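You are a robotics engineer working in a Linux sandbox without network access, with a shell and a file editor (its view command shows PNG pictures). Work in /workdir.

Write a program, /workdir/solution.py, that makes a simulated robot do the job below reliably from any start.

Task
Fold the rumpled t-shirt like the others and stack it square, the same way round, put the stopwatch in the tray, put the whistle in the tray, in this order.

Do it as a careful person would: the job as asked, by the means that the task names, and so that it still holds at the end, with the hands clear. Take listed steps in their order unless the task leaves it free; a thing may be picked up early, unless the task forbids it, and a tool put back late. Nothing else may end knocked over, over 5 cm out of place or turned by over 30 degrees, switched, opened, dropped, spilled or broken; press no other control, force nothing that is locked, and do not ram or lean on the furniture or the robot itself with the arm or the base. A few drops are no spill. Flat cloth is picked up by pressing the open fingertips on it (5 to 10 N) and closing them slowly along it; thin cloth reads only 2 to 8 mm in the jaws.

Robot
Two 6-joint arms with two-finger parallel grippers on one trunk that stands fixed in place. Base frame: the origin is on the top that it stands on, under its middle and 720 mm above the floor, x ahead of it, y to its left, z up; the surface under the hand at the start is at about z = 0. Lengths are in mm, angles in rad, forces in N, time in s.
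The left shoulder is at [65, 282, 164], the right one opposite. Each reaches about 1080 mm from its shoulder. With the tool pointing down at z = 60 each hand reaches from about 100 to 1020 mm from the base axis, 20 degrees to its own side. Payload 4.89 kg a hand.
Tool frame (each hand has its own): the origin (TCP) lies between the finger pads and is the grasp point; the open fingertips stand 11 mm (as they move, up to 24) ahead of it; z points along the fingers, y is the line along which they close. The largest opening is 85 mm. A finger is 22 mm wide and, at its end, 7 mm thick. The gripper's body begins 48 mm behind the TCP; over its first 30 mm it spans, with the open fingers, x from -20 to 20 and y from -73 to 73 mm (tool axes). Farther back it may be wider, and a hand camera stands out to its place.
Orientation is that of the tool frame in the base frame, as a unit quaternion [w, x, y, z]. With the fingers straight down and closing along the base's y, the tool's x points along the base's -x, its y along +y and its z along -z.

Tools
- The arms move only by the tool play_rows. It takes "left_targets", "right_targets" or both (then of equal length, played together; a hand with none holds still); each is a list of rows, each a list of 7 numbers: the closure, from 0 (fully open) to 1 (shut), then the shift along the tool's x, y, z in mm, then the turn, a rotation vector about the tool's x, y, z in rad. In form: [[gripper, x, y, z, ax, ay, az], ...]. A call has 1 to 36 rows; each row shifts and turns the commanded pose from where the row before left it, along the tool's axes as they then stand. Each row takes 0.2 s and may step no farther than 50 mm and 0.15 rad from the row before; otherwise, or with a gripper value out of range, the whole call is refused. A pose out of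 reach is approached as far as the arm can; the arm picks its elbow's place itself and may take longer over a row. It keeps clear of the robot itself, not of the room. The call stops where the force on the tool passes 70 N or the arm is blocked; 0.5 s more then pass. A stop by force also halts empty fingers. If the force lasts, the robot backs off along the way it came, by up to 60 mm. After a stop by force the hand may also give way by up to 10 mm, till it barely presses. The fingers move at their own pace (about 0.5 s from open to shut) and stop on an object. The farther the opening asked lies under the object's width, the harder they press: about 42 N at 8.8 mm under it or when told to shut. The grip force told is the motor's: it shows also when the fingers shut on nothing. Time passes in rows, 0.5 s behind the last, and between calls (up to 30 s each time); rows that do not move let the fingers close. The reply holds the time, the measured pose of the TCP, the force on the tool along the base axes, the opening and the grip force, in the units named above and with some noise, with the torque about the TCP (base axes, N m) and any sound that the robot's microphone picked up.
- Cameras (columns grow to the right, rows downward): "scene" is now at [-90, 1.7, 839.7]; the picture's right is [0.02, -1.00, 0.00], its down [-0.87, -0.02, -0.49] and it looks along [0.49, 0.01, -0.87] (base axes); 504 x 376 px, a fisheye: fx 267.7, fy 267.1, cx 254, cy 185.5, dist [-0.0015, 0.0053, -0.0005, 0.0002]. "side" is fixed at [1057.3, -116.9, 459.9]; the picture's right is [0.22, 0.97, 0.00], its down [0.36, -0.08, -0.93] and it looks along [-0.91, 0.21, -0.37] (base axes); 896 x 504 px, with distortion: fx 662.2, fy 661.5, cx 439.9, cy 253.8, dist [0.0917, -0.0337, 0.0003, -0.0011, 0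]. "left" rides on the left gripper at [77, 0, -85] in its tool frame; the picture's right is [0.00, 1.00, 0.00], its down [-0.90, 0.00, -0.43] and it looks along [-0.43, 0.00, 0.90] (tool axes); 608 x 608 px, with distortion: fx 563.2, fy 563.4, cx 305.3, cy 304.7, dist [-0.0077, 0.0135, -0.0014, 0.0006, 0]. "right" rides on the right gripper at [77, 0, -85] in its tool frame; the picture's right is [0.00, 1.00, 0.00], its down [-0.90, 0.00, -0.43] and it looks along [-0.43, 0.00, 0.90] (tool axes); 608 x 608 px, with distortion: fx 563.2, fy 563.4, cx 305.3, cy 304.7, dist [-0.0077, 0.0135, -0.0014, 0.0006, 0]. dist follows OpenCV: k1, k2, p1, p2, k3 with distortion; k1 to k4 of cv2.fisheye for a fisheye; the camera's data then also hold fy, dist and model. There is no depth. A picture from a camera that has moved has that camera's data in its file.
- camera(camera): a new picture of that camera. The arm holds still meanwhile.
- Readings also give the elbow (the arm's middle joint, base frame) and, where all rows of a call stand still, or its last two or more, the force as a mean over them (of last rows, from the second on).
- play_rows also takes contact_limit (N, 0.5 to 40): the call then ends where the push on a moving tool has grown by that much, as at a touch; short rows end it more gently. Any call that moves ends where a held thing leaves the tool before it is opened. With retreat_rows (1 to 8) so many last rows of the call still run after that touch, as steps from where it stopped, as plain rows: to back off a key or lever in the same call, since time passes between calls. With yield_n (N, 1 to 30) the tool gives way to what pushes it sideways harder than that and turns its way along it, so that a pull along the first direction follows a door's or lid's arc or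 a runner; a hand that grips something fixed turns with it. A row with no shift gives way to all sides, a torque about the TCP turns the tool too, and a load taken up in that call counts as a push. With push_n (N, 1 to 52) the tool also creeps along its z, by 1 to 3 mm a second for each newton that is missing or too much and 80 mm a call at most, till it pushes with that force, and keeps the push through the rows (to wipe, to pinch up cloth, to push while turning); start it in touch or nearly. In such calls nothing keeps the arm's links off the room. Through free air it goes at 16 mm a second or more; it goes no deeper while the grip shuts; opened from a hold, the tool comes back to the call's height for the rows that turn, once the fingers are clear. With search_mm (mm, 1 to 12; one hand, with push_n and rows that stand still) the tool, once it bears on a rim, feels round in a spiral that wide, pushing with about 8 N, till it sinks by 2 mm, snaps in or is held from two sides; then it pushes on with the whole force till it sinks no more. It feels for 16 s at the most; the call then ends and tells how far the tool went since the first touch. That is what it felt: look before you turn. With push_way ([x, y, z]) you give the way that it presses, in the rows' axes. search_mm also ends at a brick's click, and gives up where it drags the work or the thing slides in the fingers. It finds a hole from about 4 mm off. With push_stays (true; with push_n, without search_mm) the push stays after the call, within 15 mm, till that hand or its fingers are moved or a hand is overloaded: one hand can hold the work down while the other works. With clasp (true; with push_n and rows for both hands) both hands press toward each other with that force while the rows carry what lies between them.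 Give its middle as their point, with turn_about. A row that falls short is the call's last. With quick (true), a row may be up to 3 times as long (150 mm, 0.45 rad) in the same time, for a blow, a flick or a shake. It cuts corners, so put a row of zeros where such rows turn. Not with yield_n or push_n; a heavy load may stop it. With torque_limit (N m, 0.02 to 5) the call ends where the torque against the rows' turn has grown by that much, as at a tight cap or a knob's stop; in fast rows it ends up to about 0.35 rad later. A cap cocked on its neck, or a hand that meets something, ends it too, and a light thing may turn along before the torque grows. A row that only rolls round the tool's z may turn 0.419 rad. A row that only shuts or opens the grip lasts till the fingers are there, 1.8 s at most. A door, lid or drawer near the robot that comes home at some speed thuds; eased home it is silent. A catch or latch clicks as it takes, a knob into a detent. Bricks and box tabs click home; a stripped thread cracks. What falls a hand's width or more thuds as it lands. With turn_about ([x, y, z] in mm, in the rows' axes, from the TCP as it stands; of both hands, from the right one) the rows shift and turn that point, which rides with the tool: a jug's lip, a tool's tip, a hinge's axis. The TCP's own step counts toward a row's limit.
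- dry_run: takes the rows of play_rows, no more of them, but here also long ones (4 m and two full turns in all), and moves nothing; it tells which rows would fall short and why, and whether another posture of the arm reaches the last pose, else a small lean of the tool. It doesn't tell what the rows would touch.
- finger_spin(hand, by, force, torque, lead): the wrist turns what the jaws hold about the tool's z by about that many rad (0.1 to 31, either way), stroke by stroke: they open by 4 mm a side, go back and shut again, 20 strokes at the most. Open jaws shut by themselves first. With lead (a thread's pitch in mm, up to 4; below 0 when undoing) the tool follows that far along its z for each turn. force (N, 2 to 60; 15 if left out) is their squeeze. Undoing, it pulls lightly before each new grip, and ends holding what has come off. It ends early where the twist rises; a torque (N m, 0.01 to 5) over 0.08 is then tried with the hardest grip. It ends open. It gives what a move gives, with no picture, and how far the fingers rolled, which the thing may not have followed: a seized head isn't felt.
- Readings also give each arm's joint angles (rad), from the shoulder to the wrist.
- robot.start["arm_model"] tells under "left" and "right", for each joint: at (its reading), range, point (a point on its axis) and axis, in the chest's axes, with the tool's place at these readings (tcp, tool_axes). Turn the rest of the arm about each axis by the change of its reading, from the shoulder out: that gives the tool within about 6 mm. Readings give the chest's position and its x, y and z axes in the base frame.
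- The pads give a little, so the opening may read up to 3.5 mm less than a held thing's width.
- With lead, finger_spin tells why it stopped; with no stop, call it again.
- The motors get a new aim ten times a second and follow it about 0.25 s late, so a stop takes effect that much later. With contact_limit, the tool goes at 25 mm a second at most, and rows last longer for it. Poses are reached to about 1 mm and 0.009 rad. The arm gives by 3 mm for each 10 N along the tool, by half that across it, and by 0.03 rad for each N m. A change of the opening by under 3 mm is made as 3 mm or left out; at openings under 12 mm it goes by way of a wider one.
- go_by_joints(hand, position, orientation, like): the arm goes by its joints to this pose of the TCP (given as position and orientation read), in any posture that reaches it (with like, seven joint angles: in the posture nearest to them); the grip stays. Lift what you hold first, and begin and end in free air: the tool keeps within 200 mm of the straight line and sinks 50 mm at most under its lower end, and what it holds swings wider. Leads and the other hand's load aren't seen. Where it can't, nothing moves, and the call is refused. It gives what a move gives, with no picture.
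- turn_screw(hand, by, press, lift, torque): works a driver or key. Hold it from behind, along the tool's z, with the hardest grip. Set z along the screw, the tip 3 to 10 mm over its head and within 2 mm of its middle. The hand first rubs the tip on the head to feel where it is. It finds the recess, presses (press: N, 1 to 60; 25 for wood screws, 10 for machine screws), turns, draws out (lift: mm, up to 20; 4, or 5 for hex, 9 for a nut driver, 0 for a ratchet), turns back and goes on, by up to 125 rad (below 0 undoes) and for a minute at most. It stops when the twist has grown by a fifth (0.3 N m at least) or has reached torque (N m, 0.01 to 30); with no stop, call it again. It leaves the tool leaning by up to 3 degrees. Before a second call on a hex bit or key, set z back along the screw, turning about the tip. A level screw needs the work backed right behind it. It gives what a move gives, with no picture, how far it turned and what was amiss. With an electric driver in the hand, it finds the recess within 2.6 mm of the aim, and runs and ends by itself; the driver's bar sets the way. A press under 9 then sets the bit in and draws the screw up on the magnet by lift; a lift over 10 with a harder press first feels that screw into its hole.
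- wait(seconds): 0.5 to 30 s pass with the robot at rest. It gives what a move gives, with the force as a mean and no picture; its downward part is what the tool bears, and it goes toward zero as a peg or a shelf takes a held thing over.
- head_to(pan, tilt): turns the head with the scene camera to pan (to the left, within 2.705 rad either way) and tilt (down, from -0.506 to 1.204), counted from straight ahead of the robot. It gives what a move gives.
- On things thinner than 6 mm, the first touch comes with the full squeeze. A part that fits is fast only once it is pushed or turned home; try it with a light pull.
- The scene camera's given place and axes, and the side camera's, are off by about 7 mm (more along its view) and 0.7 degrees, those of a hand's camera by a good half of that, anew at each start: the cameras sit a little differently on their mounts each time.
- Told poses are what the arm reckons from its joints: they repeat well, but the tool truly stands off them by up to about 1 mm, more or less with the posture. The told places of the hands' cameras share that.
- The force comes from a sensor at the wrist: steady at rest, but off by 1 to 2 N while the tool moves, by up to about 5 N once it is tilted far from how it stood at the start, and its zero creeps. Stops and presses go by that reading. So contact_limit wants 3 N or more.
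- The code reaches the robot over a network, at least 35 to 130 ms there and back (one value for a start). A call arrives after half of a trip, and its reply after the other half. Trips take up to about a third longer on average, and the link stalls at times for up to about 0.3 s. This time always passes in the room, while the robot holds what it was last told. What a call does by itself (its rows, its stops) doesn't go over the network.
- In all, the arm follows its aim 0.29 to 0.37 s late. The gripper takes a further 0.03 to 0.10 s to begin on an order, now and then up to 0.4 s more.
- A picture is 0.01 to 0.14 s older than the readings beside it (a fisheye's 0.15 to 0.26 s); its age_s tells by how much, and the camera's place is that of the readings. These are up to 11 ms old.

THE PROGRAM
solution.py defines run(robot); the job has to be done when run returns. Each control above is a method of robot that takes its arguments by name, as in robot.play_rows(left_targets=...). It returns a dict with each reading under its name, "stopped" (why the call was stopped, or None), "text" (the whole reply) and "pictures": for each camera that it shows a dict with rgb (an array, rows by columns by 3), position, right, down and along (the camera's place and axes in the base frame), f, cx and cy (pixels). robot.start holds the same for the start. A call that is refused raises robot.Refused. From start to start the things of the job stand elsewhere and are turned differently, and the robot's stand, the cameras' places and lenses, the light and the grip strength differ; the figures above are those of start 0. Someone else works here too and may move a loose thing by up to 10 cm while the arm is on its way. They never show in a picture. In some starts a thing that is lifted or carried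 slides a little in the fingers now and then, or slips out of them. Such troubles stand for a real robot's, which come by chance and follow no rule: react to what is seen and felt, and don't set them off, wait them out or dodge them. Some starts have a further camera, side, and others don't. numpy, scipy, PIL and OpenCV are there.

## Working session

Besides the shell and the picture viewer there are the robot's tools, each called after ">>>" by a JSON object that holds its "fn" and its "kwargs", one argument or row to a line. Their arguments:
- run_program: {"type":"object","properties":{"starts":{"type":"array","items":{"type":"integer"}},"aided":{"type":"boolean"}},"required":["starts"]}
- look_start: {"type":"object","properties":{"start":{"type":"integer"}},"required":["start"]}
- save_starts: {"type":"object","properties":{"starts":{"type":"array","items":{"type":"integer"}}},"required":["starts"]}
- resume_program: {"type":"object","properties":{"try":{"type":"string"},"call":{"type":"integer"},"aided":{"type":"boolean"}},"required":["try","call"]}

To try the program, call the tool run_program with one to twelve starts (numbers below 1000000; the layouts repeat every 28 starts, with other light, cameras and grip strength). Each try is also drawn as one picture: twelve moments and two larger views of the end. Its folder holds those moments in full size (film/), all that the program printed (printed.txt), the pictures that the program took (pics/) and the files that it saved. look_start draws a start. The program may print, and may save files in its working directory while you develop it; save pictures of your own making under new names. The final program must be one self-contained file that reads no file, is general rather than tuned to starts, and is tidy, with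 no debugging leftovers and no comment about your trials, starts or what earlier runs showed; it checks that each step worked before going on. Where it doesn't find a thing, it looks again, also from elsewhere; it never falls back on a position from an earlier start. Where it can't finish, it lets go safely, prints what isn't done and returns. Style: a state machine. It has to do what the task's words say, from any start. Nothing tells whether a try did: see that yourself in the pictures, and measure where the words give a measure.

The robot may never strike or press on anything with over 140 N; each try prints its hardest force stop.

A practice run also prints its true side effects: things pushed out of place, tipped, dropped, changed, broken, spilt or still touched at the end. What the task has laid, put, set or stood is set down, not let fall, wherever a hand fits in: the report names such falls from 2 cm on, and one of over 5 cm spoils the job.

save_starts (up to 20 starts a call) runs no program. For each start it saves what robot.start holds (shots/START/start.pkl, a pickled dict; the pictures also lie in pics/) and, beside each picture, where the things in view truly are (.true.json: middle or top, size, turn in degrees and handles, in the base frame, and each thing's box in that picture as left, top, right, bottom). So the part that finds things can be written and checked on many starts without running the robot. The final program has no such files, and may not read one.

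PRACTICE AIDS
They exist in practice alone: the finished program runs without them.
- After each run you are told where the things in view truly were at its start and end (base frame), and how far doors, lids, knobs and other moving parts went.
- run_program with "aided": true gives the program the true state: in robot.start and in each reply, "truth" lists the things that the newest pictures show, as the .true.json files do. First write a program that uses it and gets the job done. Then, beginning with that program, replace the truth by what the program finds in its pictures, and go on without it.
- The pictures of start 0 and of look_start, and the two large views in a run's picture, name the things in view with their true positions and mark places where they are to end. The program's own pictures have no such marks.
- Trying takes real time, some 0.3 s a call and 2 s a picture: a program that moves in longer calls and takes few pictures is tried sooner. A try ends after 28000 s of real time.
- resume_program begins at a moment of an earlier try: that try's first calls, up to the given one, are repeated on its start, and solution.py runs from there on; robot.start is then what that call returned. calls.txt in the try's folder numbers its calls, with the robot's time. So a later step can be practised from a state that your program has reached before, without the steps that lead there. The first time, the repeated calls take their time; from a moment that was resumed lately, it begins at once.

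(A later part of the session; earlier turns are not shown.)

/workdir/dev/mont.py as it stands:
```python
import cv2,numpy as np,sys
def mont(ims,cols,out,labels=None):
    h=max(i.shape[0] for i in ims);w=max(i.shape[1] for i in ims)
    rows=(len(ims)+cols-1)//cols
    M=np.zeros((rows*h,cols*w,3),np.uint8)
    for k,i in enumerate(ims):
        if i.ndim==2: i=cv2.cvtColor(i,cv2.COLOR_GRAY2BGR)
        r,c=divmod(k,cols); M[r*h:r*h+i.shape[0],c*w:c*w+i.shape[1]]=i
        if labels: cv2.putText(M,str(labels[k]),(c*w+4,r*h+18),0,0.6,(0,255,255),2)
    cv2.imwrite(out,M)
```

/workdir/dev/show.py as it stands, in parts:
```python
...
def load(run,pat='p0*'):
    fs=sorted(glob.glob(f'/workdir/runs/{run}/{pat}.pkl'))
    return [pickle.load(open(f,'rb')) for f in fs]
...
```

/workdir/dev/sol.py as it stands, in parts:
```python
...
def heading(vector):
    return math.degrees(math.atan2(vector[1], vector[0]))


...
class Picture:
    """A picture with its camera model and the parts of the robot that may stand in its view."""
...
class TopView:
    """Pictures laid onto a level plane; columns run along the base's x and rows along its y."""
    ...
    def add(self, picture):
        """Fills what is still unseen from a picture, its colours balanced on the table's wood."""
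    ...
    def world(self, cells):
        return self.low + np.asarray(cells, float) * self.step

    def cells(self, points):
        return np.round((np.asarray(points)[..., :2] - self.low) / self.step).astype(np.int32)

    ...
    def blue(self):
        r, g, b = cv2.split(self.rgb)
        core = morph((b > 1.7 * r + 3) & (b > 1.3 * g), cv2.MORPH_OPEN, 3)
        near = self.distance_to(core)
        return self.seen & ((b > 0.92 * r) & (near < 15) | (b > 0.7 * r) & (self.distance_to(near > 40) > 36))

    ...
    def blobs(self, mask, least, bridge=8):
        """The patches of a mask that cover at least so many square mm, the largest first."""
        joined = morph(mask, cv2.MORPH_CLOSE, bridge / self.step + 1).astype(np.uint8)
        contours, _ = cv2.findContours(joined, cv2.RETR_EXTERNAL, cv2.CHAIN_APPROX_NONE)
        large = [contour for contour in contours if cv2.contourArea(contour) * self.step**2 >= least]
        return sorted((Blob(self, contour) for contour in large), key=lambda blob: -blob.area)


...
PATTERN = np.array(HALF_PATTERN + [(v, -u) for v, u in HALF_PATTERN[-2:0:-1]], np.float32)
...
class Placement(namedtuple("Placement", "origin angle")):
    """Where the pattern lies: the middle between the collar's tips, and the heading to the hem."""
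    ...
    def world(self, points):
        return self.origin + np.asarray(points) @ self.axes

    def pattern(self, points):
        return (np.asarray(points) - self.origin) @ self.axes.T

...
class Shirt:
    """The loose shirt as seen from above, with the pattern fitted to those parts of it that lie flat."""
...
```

View /workdir/v/a.png

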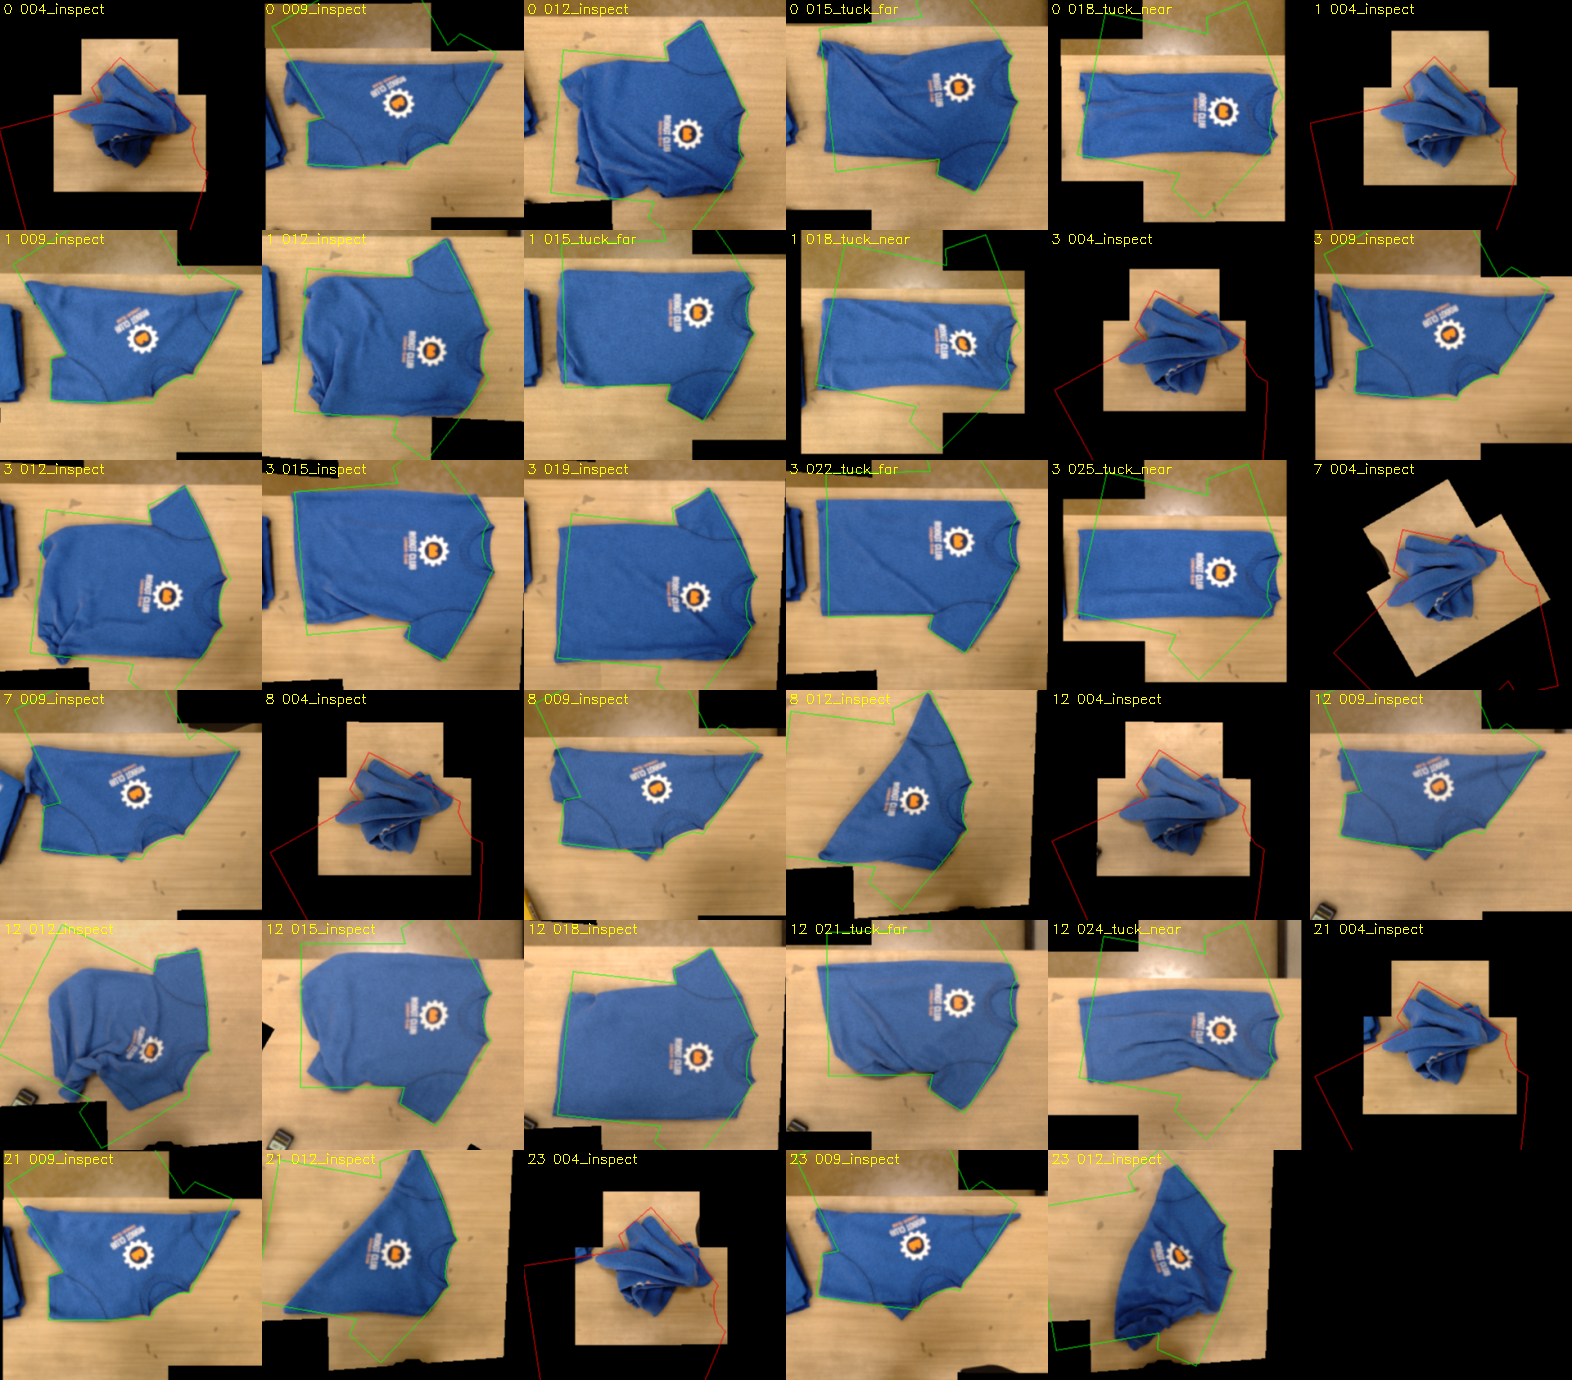

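```bash
cd /workdir && tail -12 runs/012_start7/log.txt | cut -c1-250; tail -5 runs/012_start21/log.txt | cut -c1-420; tail -8 runs/012_start8/log.txt | cut -c1-200; sed -n '/tuck_far/,$p' runs/012_start3/log.txt | cut -c1-420; grep -h "TRUTH" runs/012_start{0,1,12}/log.txt | cut -c1-200;  python3 dev/v.py 012 'p*stack*' 290 0,1,3,12
```

```text
  rows 1 t 67.9 | l [636.0, 236.0, 24.0] [-1.5, 0.3, 6.1] 45.6 | r [394.0, 79.0, 25.0] [-1.5, -1.1, 8.2] 45.2
  rows 7 t 75.4 | l [635.0, 236.0, 27.0] [0.4, -0.4, 1.0] 7.5 | r [394.0, 79.0, 28.0] [0.5, -0.4, 3.3] 3.7
  rows 19 t 79.9 | l [703.0, 163.0, 478.0] [0.0, -9.9, -0.3] 5.1 | r [702.0, -182.0, 477.0] [0.0, 9.9, -0.2] 3.1
  rows 1 t 80.9 | l [703.0, 170.0, 477.0] [0.4, -16.6, 0.0] 5.1 | r [702.0, -188.0, 476.0] [0.1, 16.5, -0.1] 3.1
  stretch 20 [9.9, 16.55]
  picture 10 side [1029.0, -228.0, 378.0]
  plan (('right', 1), ('left', 0)) spare 34.87 cost 0.01 cpu 0.08
  rows 21 t 86.0 | l [281.0, 171.0, 36.0] [0.4, -16.6, 0.6] 5.1 | r [282.0, -189.0, 34.0] [0.8, 16.4, 1.1] 3.1
  picture 11 side [1029.0, -228.0, 378.0]
  rows 4 t 86.9 | l [281.0, 166.0, 37.0] [-0.8, 0.3, -0.3] 25.2 | r [282.0, -190.0, 34.0] [-0.1, -0.2, 0.2] 26.5
  TROUBLE stopped in row 1 (left hand): the force on the tool passed its limit at 70 N (the readings are from after the stop); the commanded pose is now the measured one
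SETBACK stopped in row 1 (left hand): the force on the tool passed its limit at 70 N (the readings are from after the stop); the commanded pose is now the measured one
  plan (('right', 1), ('left', 0)) spare -15.12 cost 27.76 cpu 0.99
  spread [[249.18, -429.05], [263.68, -121.86]] toward 169.9 ahead 180
  rows 13 t 91.8 | l [262.0, -122.0, 84.0] [0.2, 0.3, 1.0] 44.9 | r [256.0, -467.0, 116.0] [1.6, -1.0, 0.1] 45.1 right hand out of reach, approached as far as the arm can: row 13 (row 13: the arm would meet the robot's body; short by 41.0 mm and 0.105 rad)
  TROUBLE an arm fell short
SETBACK an arm fell short
  rows 12 t 89.8 | l [265.0, -70.0, 80.0] [0.8, 0.2, 0.7] 45.0 | r [253.0, -339.0, 85.0] [1.0, 0.1, 0.2] 45.3
  rows 3 t 91.1 | l [266.0, -70.0, 22.0] [-0.2, 1.0, 6.2] 45.0 | r [253.0, -338.0, 27.0] [-0.2, -1.2, 5.1] 45.6
  rows 7 t 93.8 | l [266.0, -70.0, 26.0] [0.1, -0.3, 0.8] 4.3 | r [253.0, -338.0, 30.0] [0.9, -0.4, 0.6] 5.3
  rows 20 t 98.6 | l [697.0, -68.0, 474.0] [0.6, -14.2, 0.7] 4.3 | r [709.0, -408.0, 476.0] [-0.3, 16.5, -0.3] 5.3
  rows 1 t 99.5 | l [696.0, -58.0, 474.0] [0.8, -15.4, -0.1] 4.3 | r [709.0, -417.0, 476.0] [-0.4, 17.3, 0.0] 4.3
  rows 1 t 100.6 | l [698.0, -43.0, 474.0] [0.4, 2.0, 0.5] 4.3 | r [710.0, -433.0, 475.0] [-0.2, 0.6, 0.3] 0.0
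  TROUBLE stopped in row 1 (right hand): the held thing left the tool; the commanded pose is now the measured one
SETBACK stopped in row 1 (right hand): the held thing left the tool; the commanded pose is now the measured one
STATE tuck_far 158.5
  plan (('left', 1), ('right', 0)) spare 46.26 cost 1.1 cpu 1.0
  tuck [[498.12, -365.88], [511.88, 67.4]]
  rows 13 t 163.3 | l [512.0, 68.0, 84.0] [-0.4, -0.9, 0.6] 31.7 | r [498.0, -365.0, 85.0] [-0.6, 0.1, -0.3] 32.3
  rows 3 t 164.6 | l [512.0, 68.0, 26.0] [-1.0, 0.5, 5.5] 31.7 | r [498.0, -365.0, 26.0] [-1.0, 0.3, 2.6] 32.3
  rows 1 t 165.6 | l [512.0, 68.0, 26.0] [-1.7, 0.7, 8.0] 32.0 | r [498.0, -365.0, 25.0] [-2.1, 0.7, 7.3] 32.7
  rows 7 t 173.4 | l [512.0, 68.0, 27.0] [0.4, 0.1, 3.5] 5.0 | r [498.0, -366.0, 27.0] [-0.5, 0.3, 1.1] 4.0
  rows 16 t 177.5 | l [259.0, 108.0, 432.0] [0.2, -1.7, -0.5] 4.3 | r [252.0, -346.0, 432.0] [-0.5, 1.6, -0.9] 4.0
  picture 20 side [563.0, -618.0, 476.0]
  plan (('left', 1), ('right', 0)) spare 76.32 cost 0.09 cpu 0.09
  rows 21 t 182.9 | l [652.0, 109.0, 32.0] [0.1, -0.8, 0.5] 4.3 | r [652.0, -347.0, 33.0] [-0.6, 2.1, -1.7] 4.0
  picture 21 side [563.0, -618.0, 476.0]
  rows 4 t 184.6 | l [682.0, 109.0, 96.0] [1.2, 0.5, -0.2] 26.4 | r [682.0, -347.0, 97.0] [-0.4, 0.7, -1.4] 26.1
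  rows 13 t 188.0 | l [460.0, 156.0, 256.0] [0.5, 0.2, 0.1] 26.4 | r [405.0, -191.0, 575.0] [-0.6, 1.3, -0.4] 84.8
  picture 22 right [393.0, -243.0, 677.0]
  SHIRT area 144220 box [473.42, -123.03] 504.33 373.54 match 0.47 logo True [555.39, -368.78] 91.07 ([542.0, -363.0, 2.0], 23.0, 0.75)
STATE tuck_near 188.0
  plan (('right', 1), ('left', 0)) spare 33.11 cost 2.43 cpu 0.74
  tuck [[446.37, -334.33], [439.75, 99.08]]
  rows 12 t 192.3 | l [440.0, 100.0, 83.0] [0.2, -0.8, 0.4] 32.3 | r [446.0, -334.0, 84.0] [-0.7, 0.2, -0.6] 32.3
  rows 3 t 193.7 | l [440.0, 99.0, 26.0] [-0.9, 0.4, 8.3] 32.7 | r [447.0, -334.0, 25.0] [-2.0, 0.2, 5.2] 32.3
  rows 7 t 201.1 | l [440.0, 99.0, 27.0] [-0.7, -0.6, 3.5] 5.3 | r [447.0, -334.0, 27.0] [-0.1, 0.1, 0.8] 3.6
  rows 10 t 203.9 | l [630.0, 113.0, 218.0] [0.1, -2.1, -0.2] 5.0 | r [636.0, -342.0, 219.0] [-0.5, 1.4, -0.9] 3.3
  picture 23 side [563.0, -618.0, 476.0]
  rows 11 t 207.0 | l [430.0, 104.0, 34.0] [0.2, -1.2, 1.4] 3.6 | r [442.0, -338.0, 35.0] [-0.7, 0.2, 0.4] 3.3
  picture 24 side [563.0, -618.0, 476.0]
  rows 4 t 209.6 | l [400.0, 103.0, 98.0] [-0.3, -1.4, 0.4] 26.4 | r [414.0, -338.0, 99.0] [-0.6, 1.0, -0.2] 26.4
  rows 10 t 212.5 | l [383.0, 65.0, 256.0] [-0.3, -0.2, 0.2] 26.4 | r [551.0, -82.0, 424.0] [-0.8, 1.5, -1.2] 85.1
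  picture 25 right [550.0, -115.0, 533.0]
  SHIRT area 104956 box [541.94, -127.24] 500.0 224.0 match 0.19 logo True [517.92, -364.74] 77.18 ([535.0, -364.0, 2.0], 26.0, 0.56)
STATE stack 212.5
  plan (('left', 1), ('right', 0)) spare 17.88 cost 7.29 cpu 0.98
  rows 12 t 217.9 | l [451.0, -123.0, 85.0] [-0.2, -0.3, 1.3] 44.6 | r [634.0, -122.0, 87.0] [-0.1, 0.3, -0.9] 44.6
  rows 3 t 219.3 | l [451.0, -123.0, 26.0] [0.1, -0.6, 6.1] 44.6 | r [633.0, -122.0, 27.0] [-0.6, 0.5, 0.5] 44.6
  rows 1 t 220.3 | l [451.0, -123.0, 26.0] [0.9, -0.6, 8.0] 44.9 | r [634.0, -122.0, 26.0] [-1.0, 0.2, 3.2] 44.6
  rows 7 t 222.8 | l [451.0, -123.0, 29.0] [0.4, -0.2, 3.8] 5.9 | r [634.0, -122.0, 30.0] [0.0, -0.5, 1.3] 5.9
  rows 23 t 228.4 | l [392.0, 348.0, 323.0] [0.2, -0.5, 0.2] 5.3 | r [398.0, 167.0, 325.0] [-0.3, -0.4, -0.7] 5.6
  picture 26 side [563.0, -618.0, 476.0]
  rows 16 t 233.4 | l [650.0, 358.0, 78.0] [0.6, 0.2, 0.7] 5.0 | r [651.0, 167.0, 84.0] [-0.7, -0.4, -1.6] 5.3
  picture 27 side [563.0, -618.0, 476.0]
  rows 6 t 235.5 | l [681.0, 360.0, 142.0] [0.6, 0.0, -0.2] 26.1 | r [676.0, 172.0, 149.0] [-0.1, -0.5, -0.6] 26.4
  rows 9 t 238.1 | l [541.0, 234.0, 374.0] [0.7, -0.5, -0.2] 85.1 | r [382.0, -64.0, 258.0] [-0.2, 0.2, -0.2] 26.4
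  picture 28 left [525.0, 264.0, 483.0]
  TRUTH [{'name': 'rumpled team t-shirt', 'centre': [540.0, 263.0, 52.0], 'corners': [[649.0, 156.0, 62.0], [642.0, 373.0, 62.0], [423.0, 357.0, 78.0], [439.0, 133.0, 21.0]], 'top_z': 84.0, 'own_corners': [[439.0, 144.0, 19.0], [455.0, 363.0, 55.0], [463.0, 298.0, 47.0], [490.0, 243.0, 51.0]], 'lies_open': 0.33, 'neck': [411.0, 255.0, 43.0]}, {'name': 'folded team t-shirt', 'centre': [528.0, 266.0, 31.0], 'size': [21
  picture 29 side [563.0, -618.0, 476.0]
STATE done 238.1
  TRUTH [{'name': 'rumpled team t-shirt', 'centre': [503.0, 148.0, 54.0], 'corners': [[639.0, 94.0, 46.0], [582.0, 286.0, 63.0], [372.0, 244.0, 47.0], [448.0, 4.0, 13.0]], 'top_z': 89.0, 'own_corners'
  TRUTH [{'name': 'rumpled team t-shirt', 'centre': [501.0, 150.0, 52.0], 'corners': [[615.0, 45.0, 60.0], [611.0, 257.0, 66.0], [403.0, 278.0, 47.0], [403.0, 20.0, 42.0]], 'top_z': 73.0, 'own_corners
  TRUTH [{'name': 'rumpled team t-shirt', 'centre': [488.0, 121.0, 51.0], 'corners': [[637.0, 36.0, 51.0], [601.0, 240.0, 62.0], [380.0, 237.0, 29.0], [432.0, -24.0, 12.0]], 'top_z': 97.0, 'own_corner
16
```

View /workdir/v/a.png

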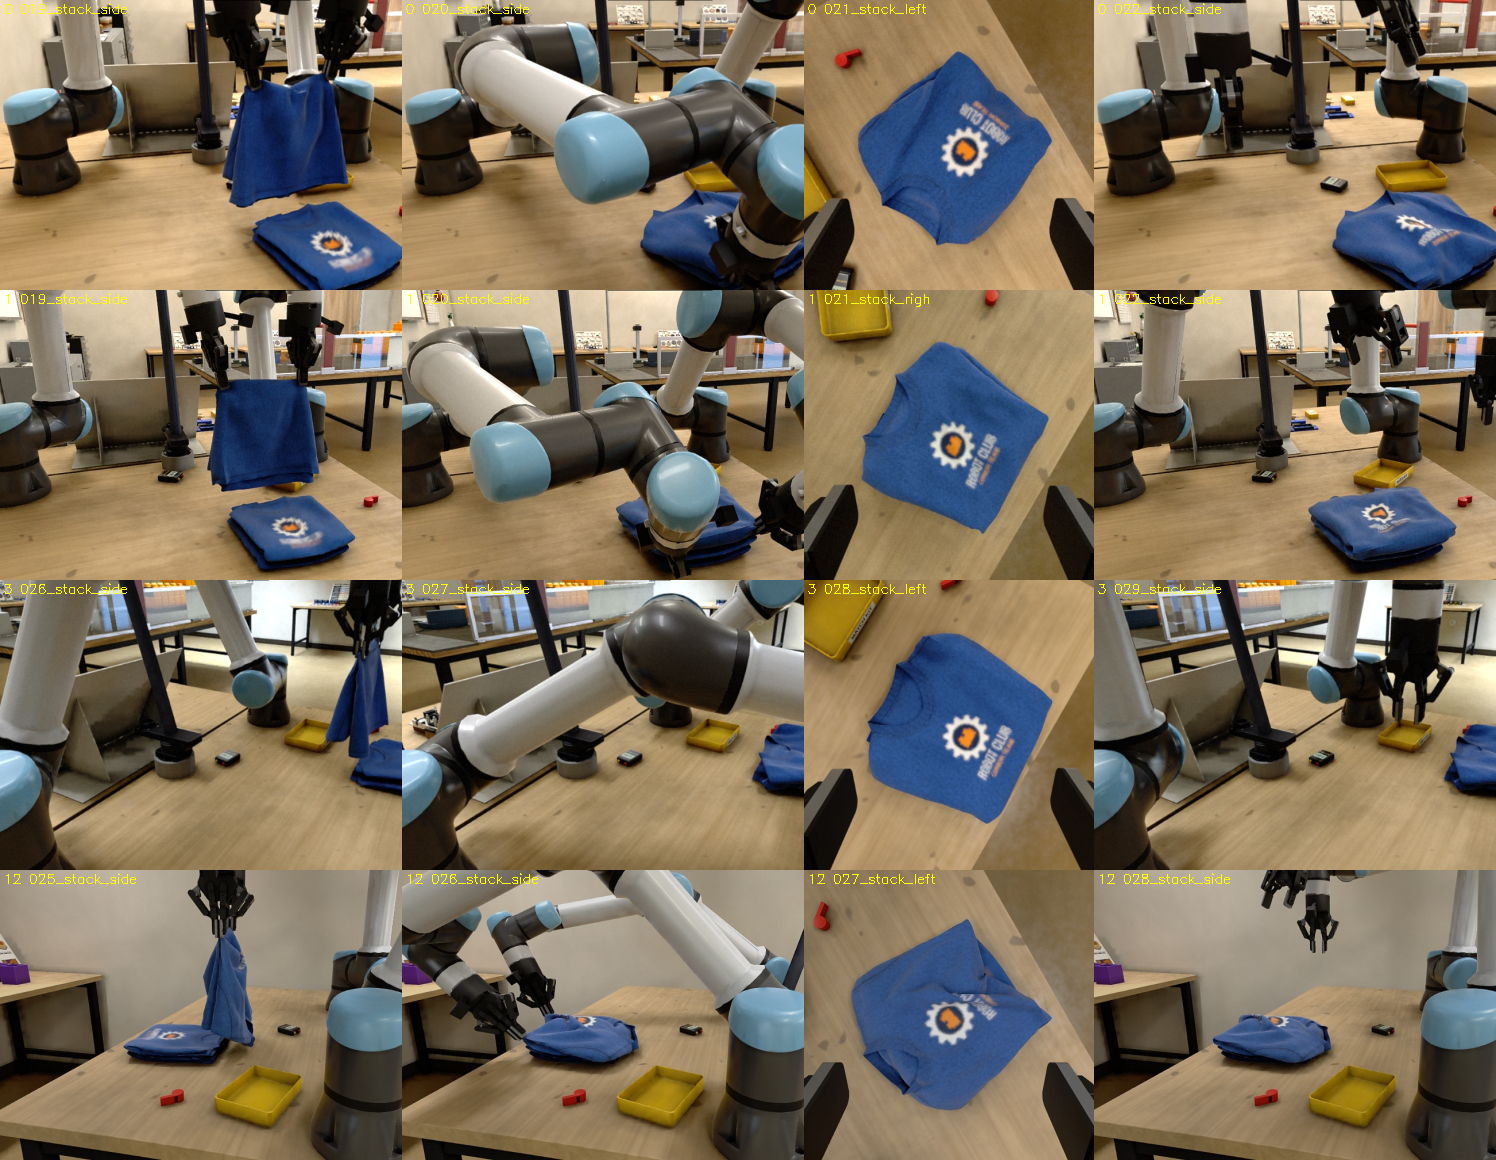

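```bash
cd /workdir && X0=100 X1=650 python3 dev/v.py 012 'p*hang_out*' 240 0,1,8,12,21,23; sed -n '/hang_out/,/stretch/p' runs/012_start8/log.txt | cut -c1-150 | head -22; sed -n '/STATE spread/,$p' runs/012_start7/log.txt | head -3;  tail -3 runs/012_start7/calls.txt | cut -c1-900
```

```text
24
STATE hang_out 7.9
  plan (('right', 1),) spare 24.4 cost 2.37 cpu 0.01
  rows 11 t 11.3 | l [568.0, 254.0, 334.0] [0.9, -1.2, 0.9] 85.2 | r [452.0, -278.0, 102.0] [0.2, 0.2, -0.2] 70.1
  rows 4 t 12.8 | r [453.0, -278.0, 16.0] [0.1, 0.3, 0.2] 70.1
  rows 1 t 13.7 | r [453.0, -277.0, 16.0] [-0.4, 0.2, 4.4] 70.4
  rows 7 t 20.7 | r [453.0, -277.0, 24.0] [-0.3, -0.1, -0.3] 4.0
  rows 16 t 24.6 | r [453.0, -18.0, 684.0] [-1.1, 0.6, -3.9] 4.0
  picture 5 side [1262.0, 363.0, 395.0]
  rows 21 t 29.7 | r [465.0, -448.0, 194.0] [-0.4, 0.3, 0.1] 4.0
  rows 9 t 32.2 | l [464.0, -131.0, 245.0] [0.9, -0.6, 0.3] 85.2 | r [465.0, -448.0, 194.0] [-0.4, 0.7, 0.0] 4.0
  picture 6 left [464.0, -99.0, 354.0]
  plan (('left', 1), ('right', 1)) spare 22.89 cost 0.11 cpu 0.22
  rows 5 t 34.4 | l [555.0, -22.0, 81.0] [0.3, -0.5, 0.6] 50.5 | r [465.0, -448.0, 194.0] [-0.3, 0.8, -0.2] 4.0
  rows 3 t 35.7 | l [556.0, -23.0, 23.0] [-1.1, 0.7, 7.9] 51.1
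  rows 7 t 38.9 | l [556.0, -23.0, 27.0] [-0.2, -0.3, 4.2] 3.7
  rows 16 t 42.8 | l [280.0, -38.0, 413.0] [-0.2, -1.1, -0.4] 3.7 | r [280.0, -438.0, 415.0] [0.3, 0.3, -0.7] 4.0
  rows 1 t 43.8 | l [280.0, -28.0, 413.0] [0.2, -0.4, 0.1] 3.7 | r [280.0, -448.0, 414.0] [-0.3, 1.4, -0.3] 4.0
  rows 1 t 44.7 | l [280.0, -18.0, 413.0] [-0.6, -0.7, 0.3] 3.7 | r [280.0, -458.0, 414.0] [0.4, 0.5, -0.1] 4.0
  rows 1 t 45.6 | l [280.0, -8.0, 413.0] [0.7, -1.3, -0.2] 3.7 | r [280.0, -468.0, 414.0] [-0.1, 1.2, 0.0] 4.0
  rows 1 t 46.6 | l [280.0, 1.0, 413.0] [0.3, -0.1, -0.2] 3.7 | r [280.0, -478.0, 414.0] [-0.1, 0.6, -0.3] 4.0
  rows 1 t 47.5 | l [280.0, 12.0, 413.0] [0.1, -1.0, -0.6] 3.7 | r [280.0, -488.0, 415.0] [0.0, 1.7, 0.3] 4.0
  rows 1 t 48.4 | l [280.0, 22.0, 413.0] [0.8, -2.0, -0.2] 3.7 | r [280.0, -498.0, 415.0] [-0.3, 2.0, -0.4] 4.0
STATE spread 58.9
  plan (('right', 1), ('left', 0)) spare 32.59 cost 1.46 cpu 1.08
  plan (('left', 1), ('right', 1)) spare 30.93 cost 1.32 cpu 1.11
40 86.0 s play_rows
41 86.1 s camera
42 86.9 s play_rows
```

View /workdir/v/a.png

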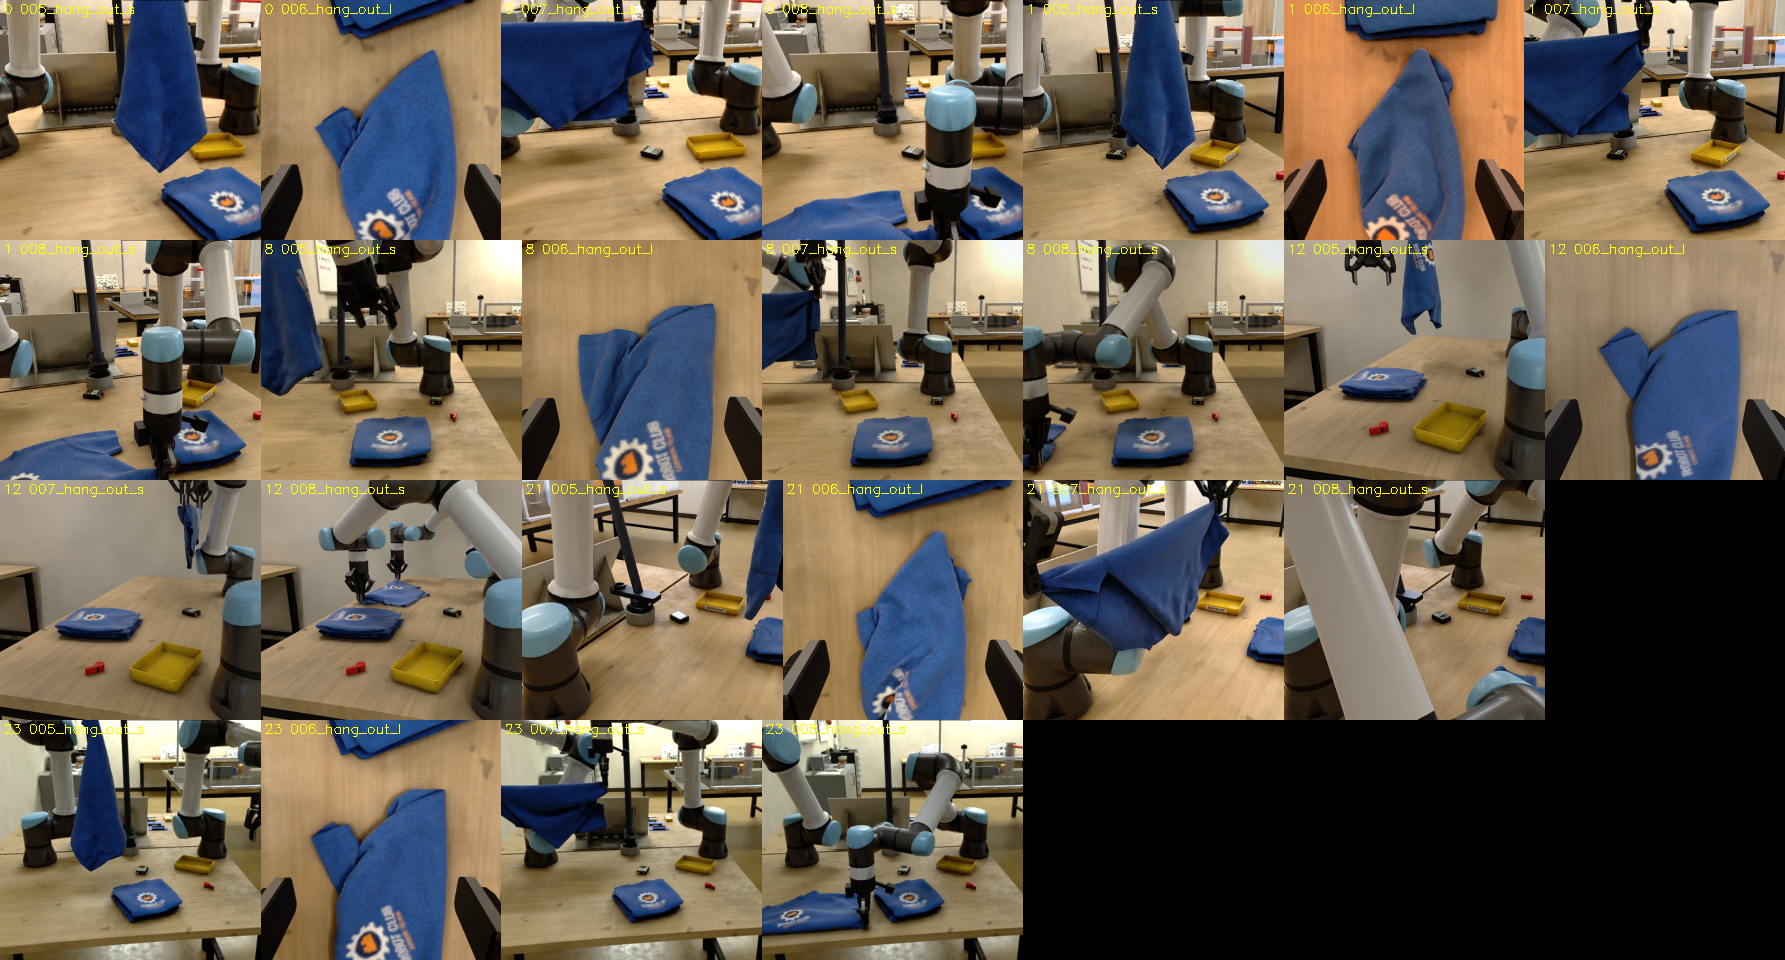

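```bash
cd /workdir && cat > dev/off.py <<'E'
import sys,glob; sys.path.insert(0,'/workdir/dev')
from sol import *
from mont import mont
def pic(run,n):
    f=glob.glob(f'/workdir/runs/{run}/p{n:03d}*')[0]; d=pickle.load(open(f,'rb'))
    p=Picture.__new__(Picture); vars(p).update(d['vars']); p.truth={t['name'][:4]:t for t in (d['truth'] or [])[::-1]}; return p
def img(top): return np.ascontiguousarray(np.clip(top.rgb[...,::-1]*1.3,0,255).astype(np.uint8))
def up(im): return np.ascontiguousarray(im.transpose(1,0,2)[::-1,::-1])
E
cat > /tmp/b.py <<'E'
import sys; sys.path.insert(0,'/workdir/dev')
from off import *
ims=[]
for run,n in (('012_start3',19),('012_start3',22),('012_start3',15),('012_start12',18)):
    p=pic(run,n); t=p.truth['rump']; c=np.array(t['centre'][:2])
    top=TopView(c-(250,270),c+(250,270),1.3,4).add(p); s=Shirt(top.blobs(top.blue(),3e4)[0]); im=img(top)
    K=np.array(t['own_corners']+[t['neck']])
    for k in K: cv2.circle(im,tuple(map(int,top.cells(k))),3,(0,0,255))
    poly=cv2.approxPolyDP(s.blob.outline.astype(np.float32),4,True)[:,0]
    pl=Placement(K[4,:2],heading((K[0]+K[1])[:2]/2-K[4,:2]) if n!=22 else 90)
    print(run,n,'axis',round(pl.angle,1),'fit',round(s.placement.angle,1),'logo',round(s.logo.angle,1),np.round(pl.pattern(s.logo.centre)),'truth',np.round(pl.pattern(K[:4,:2])).astype(int).tolist()); print('  ',np.round(pl.pattern(poly)).astype(int).tolist())
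    cv2.polylines(im,[top.cells(s.placement.world(PATTERN))],True,(0,255,0)); ims.append(up(im))
mont(ims,4,'v/a.png')
E
python3 /tmp/b.py; for s in 0 1 3 7 8 12 21 23; do echo $s $(grep -A12 "STATE spread" runs/012_start$s/log.txt | grep "rows 7" | sed 's/\[[^]]*\]//g'); done
```

```text
0 rows 7 t 63.4 | l 3.8 | r 3.5
1 rows 7 t 73.0 | l 2.9 | r 3.2
3 rows 7 t 79.8 | l 3.6 | r 4.0 rows 7 t 105.9 | l 2.6 | r 3.6 rows 7 t 135.7 | l 3.6 | r 3.3
7 rows 7 t 75.4 | l 7.5 | r 3.7
8 rows 7 t 69.5 | l 5.6 | r 4.3 rows 7 t 93.8 | l 4.3 | r 5.3
12 rows 7 t 65.7 | l 6.1 | r 4.0 rows 7 t 92.2 | l 3.1 | r 3.1 rows 7 t 118.8 | l 2.7 | r 4.0
21 rows 7 t 71.2 | l 4.1 | r 4.3
23 rows 7 t 70.5 | l 4.5 | r 4.8Traceback (most recent call last):
  File "/tmp/b.py", line 11, in <module>
    print(run,n,'axis',round(pl.angle,1),'fit',round(s.placement.angle,1),'logo',round(s.logo.angle,1),np.round(pl.pattern(s.logo.centre)),'truth',np.round(pl.pattern(K[:4,:2])).astype(int).tolist()); print('  ',np.round(pl.pattern(poly)).astype(int).tolist())
                                                                                       ^^^^^^^^^^^^
AttributeError: 'NoneType' object has no attribute 'angle'
```

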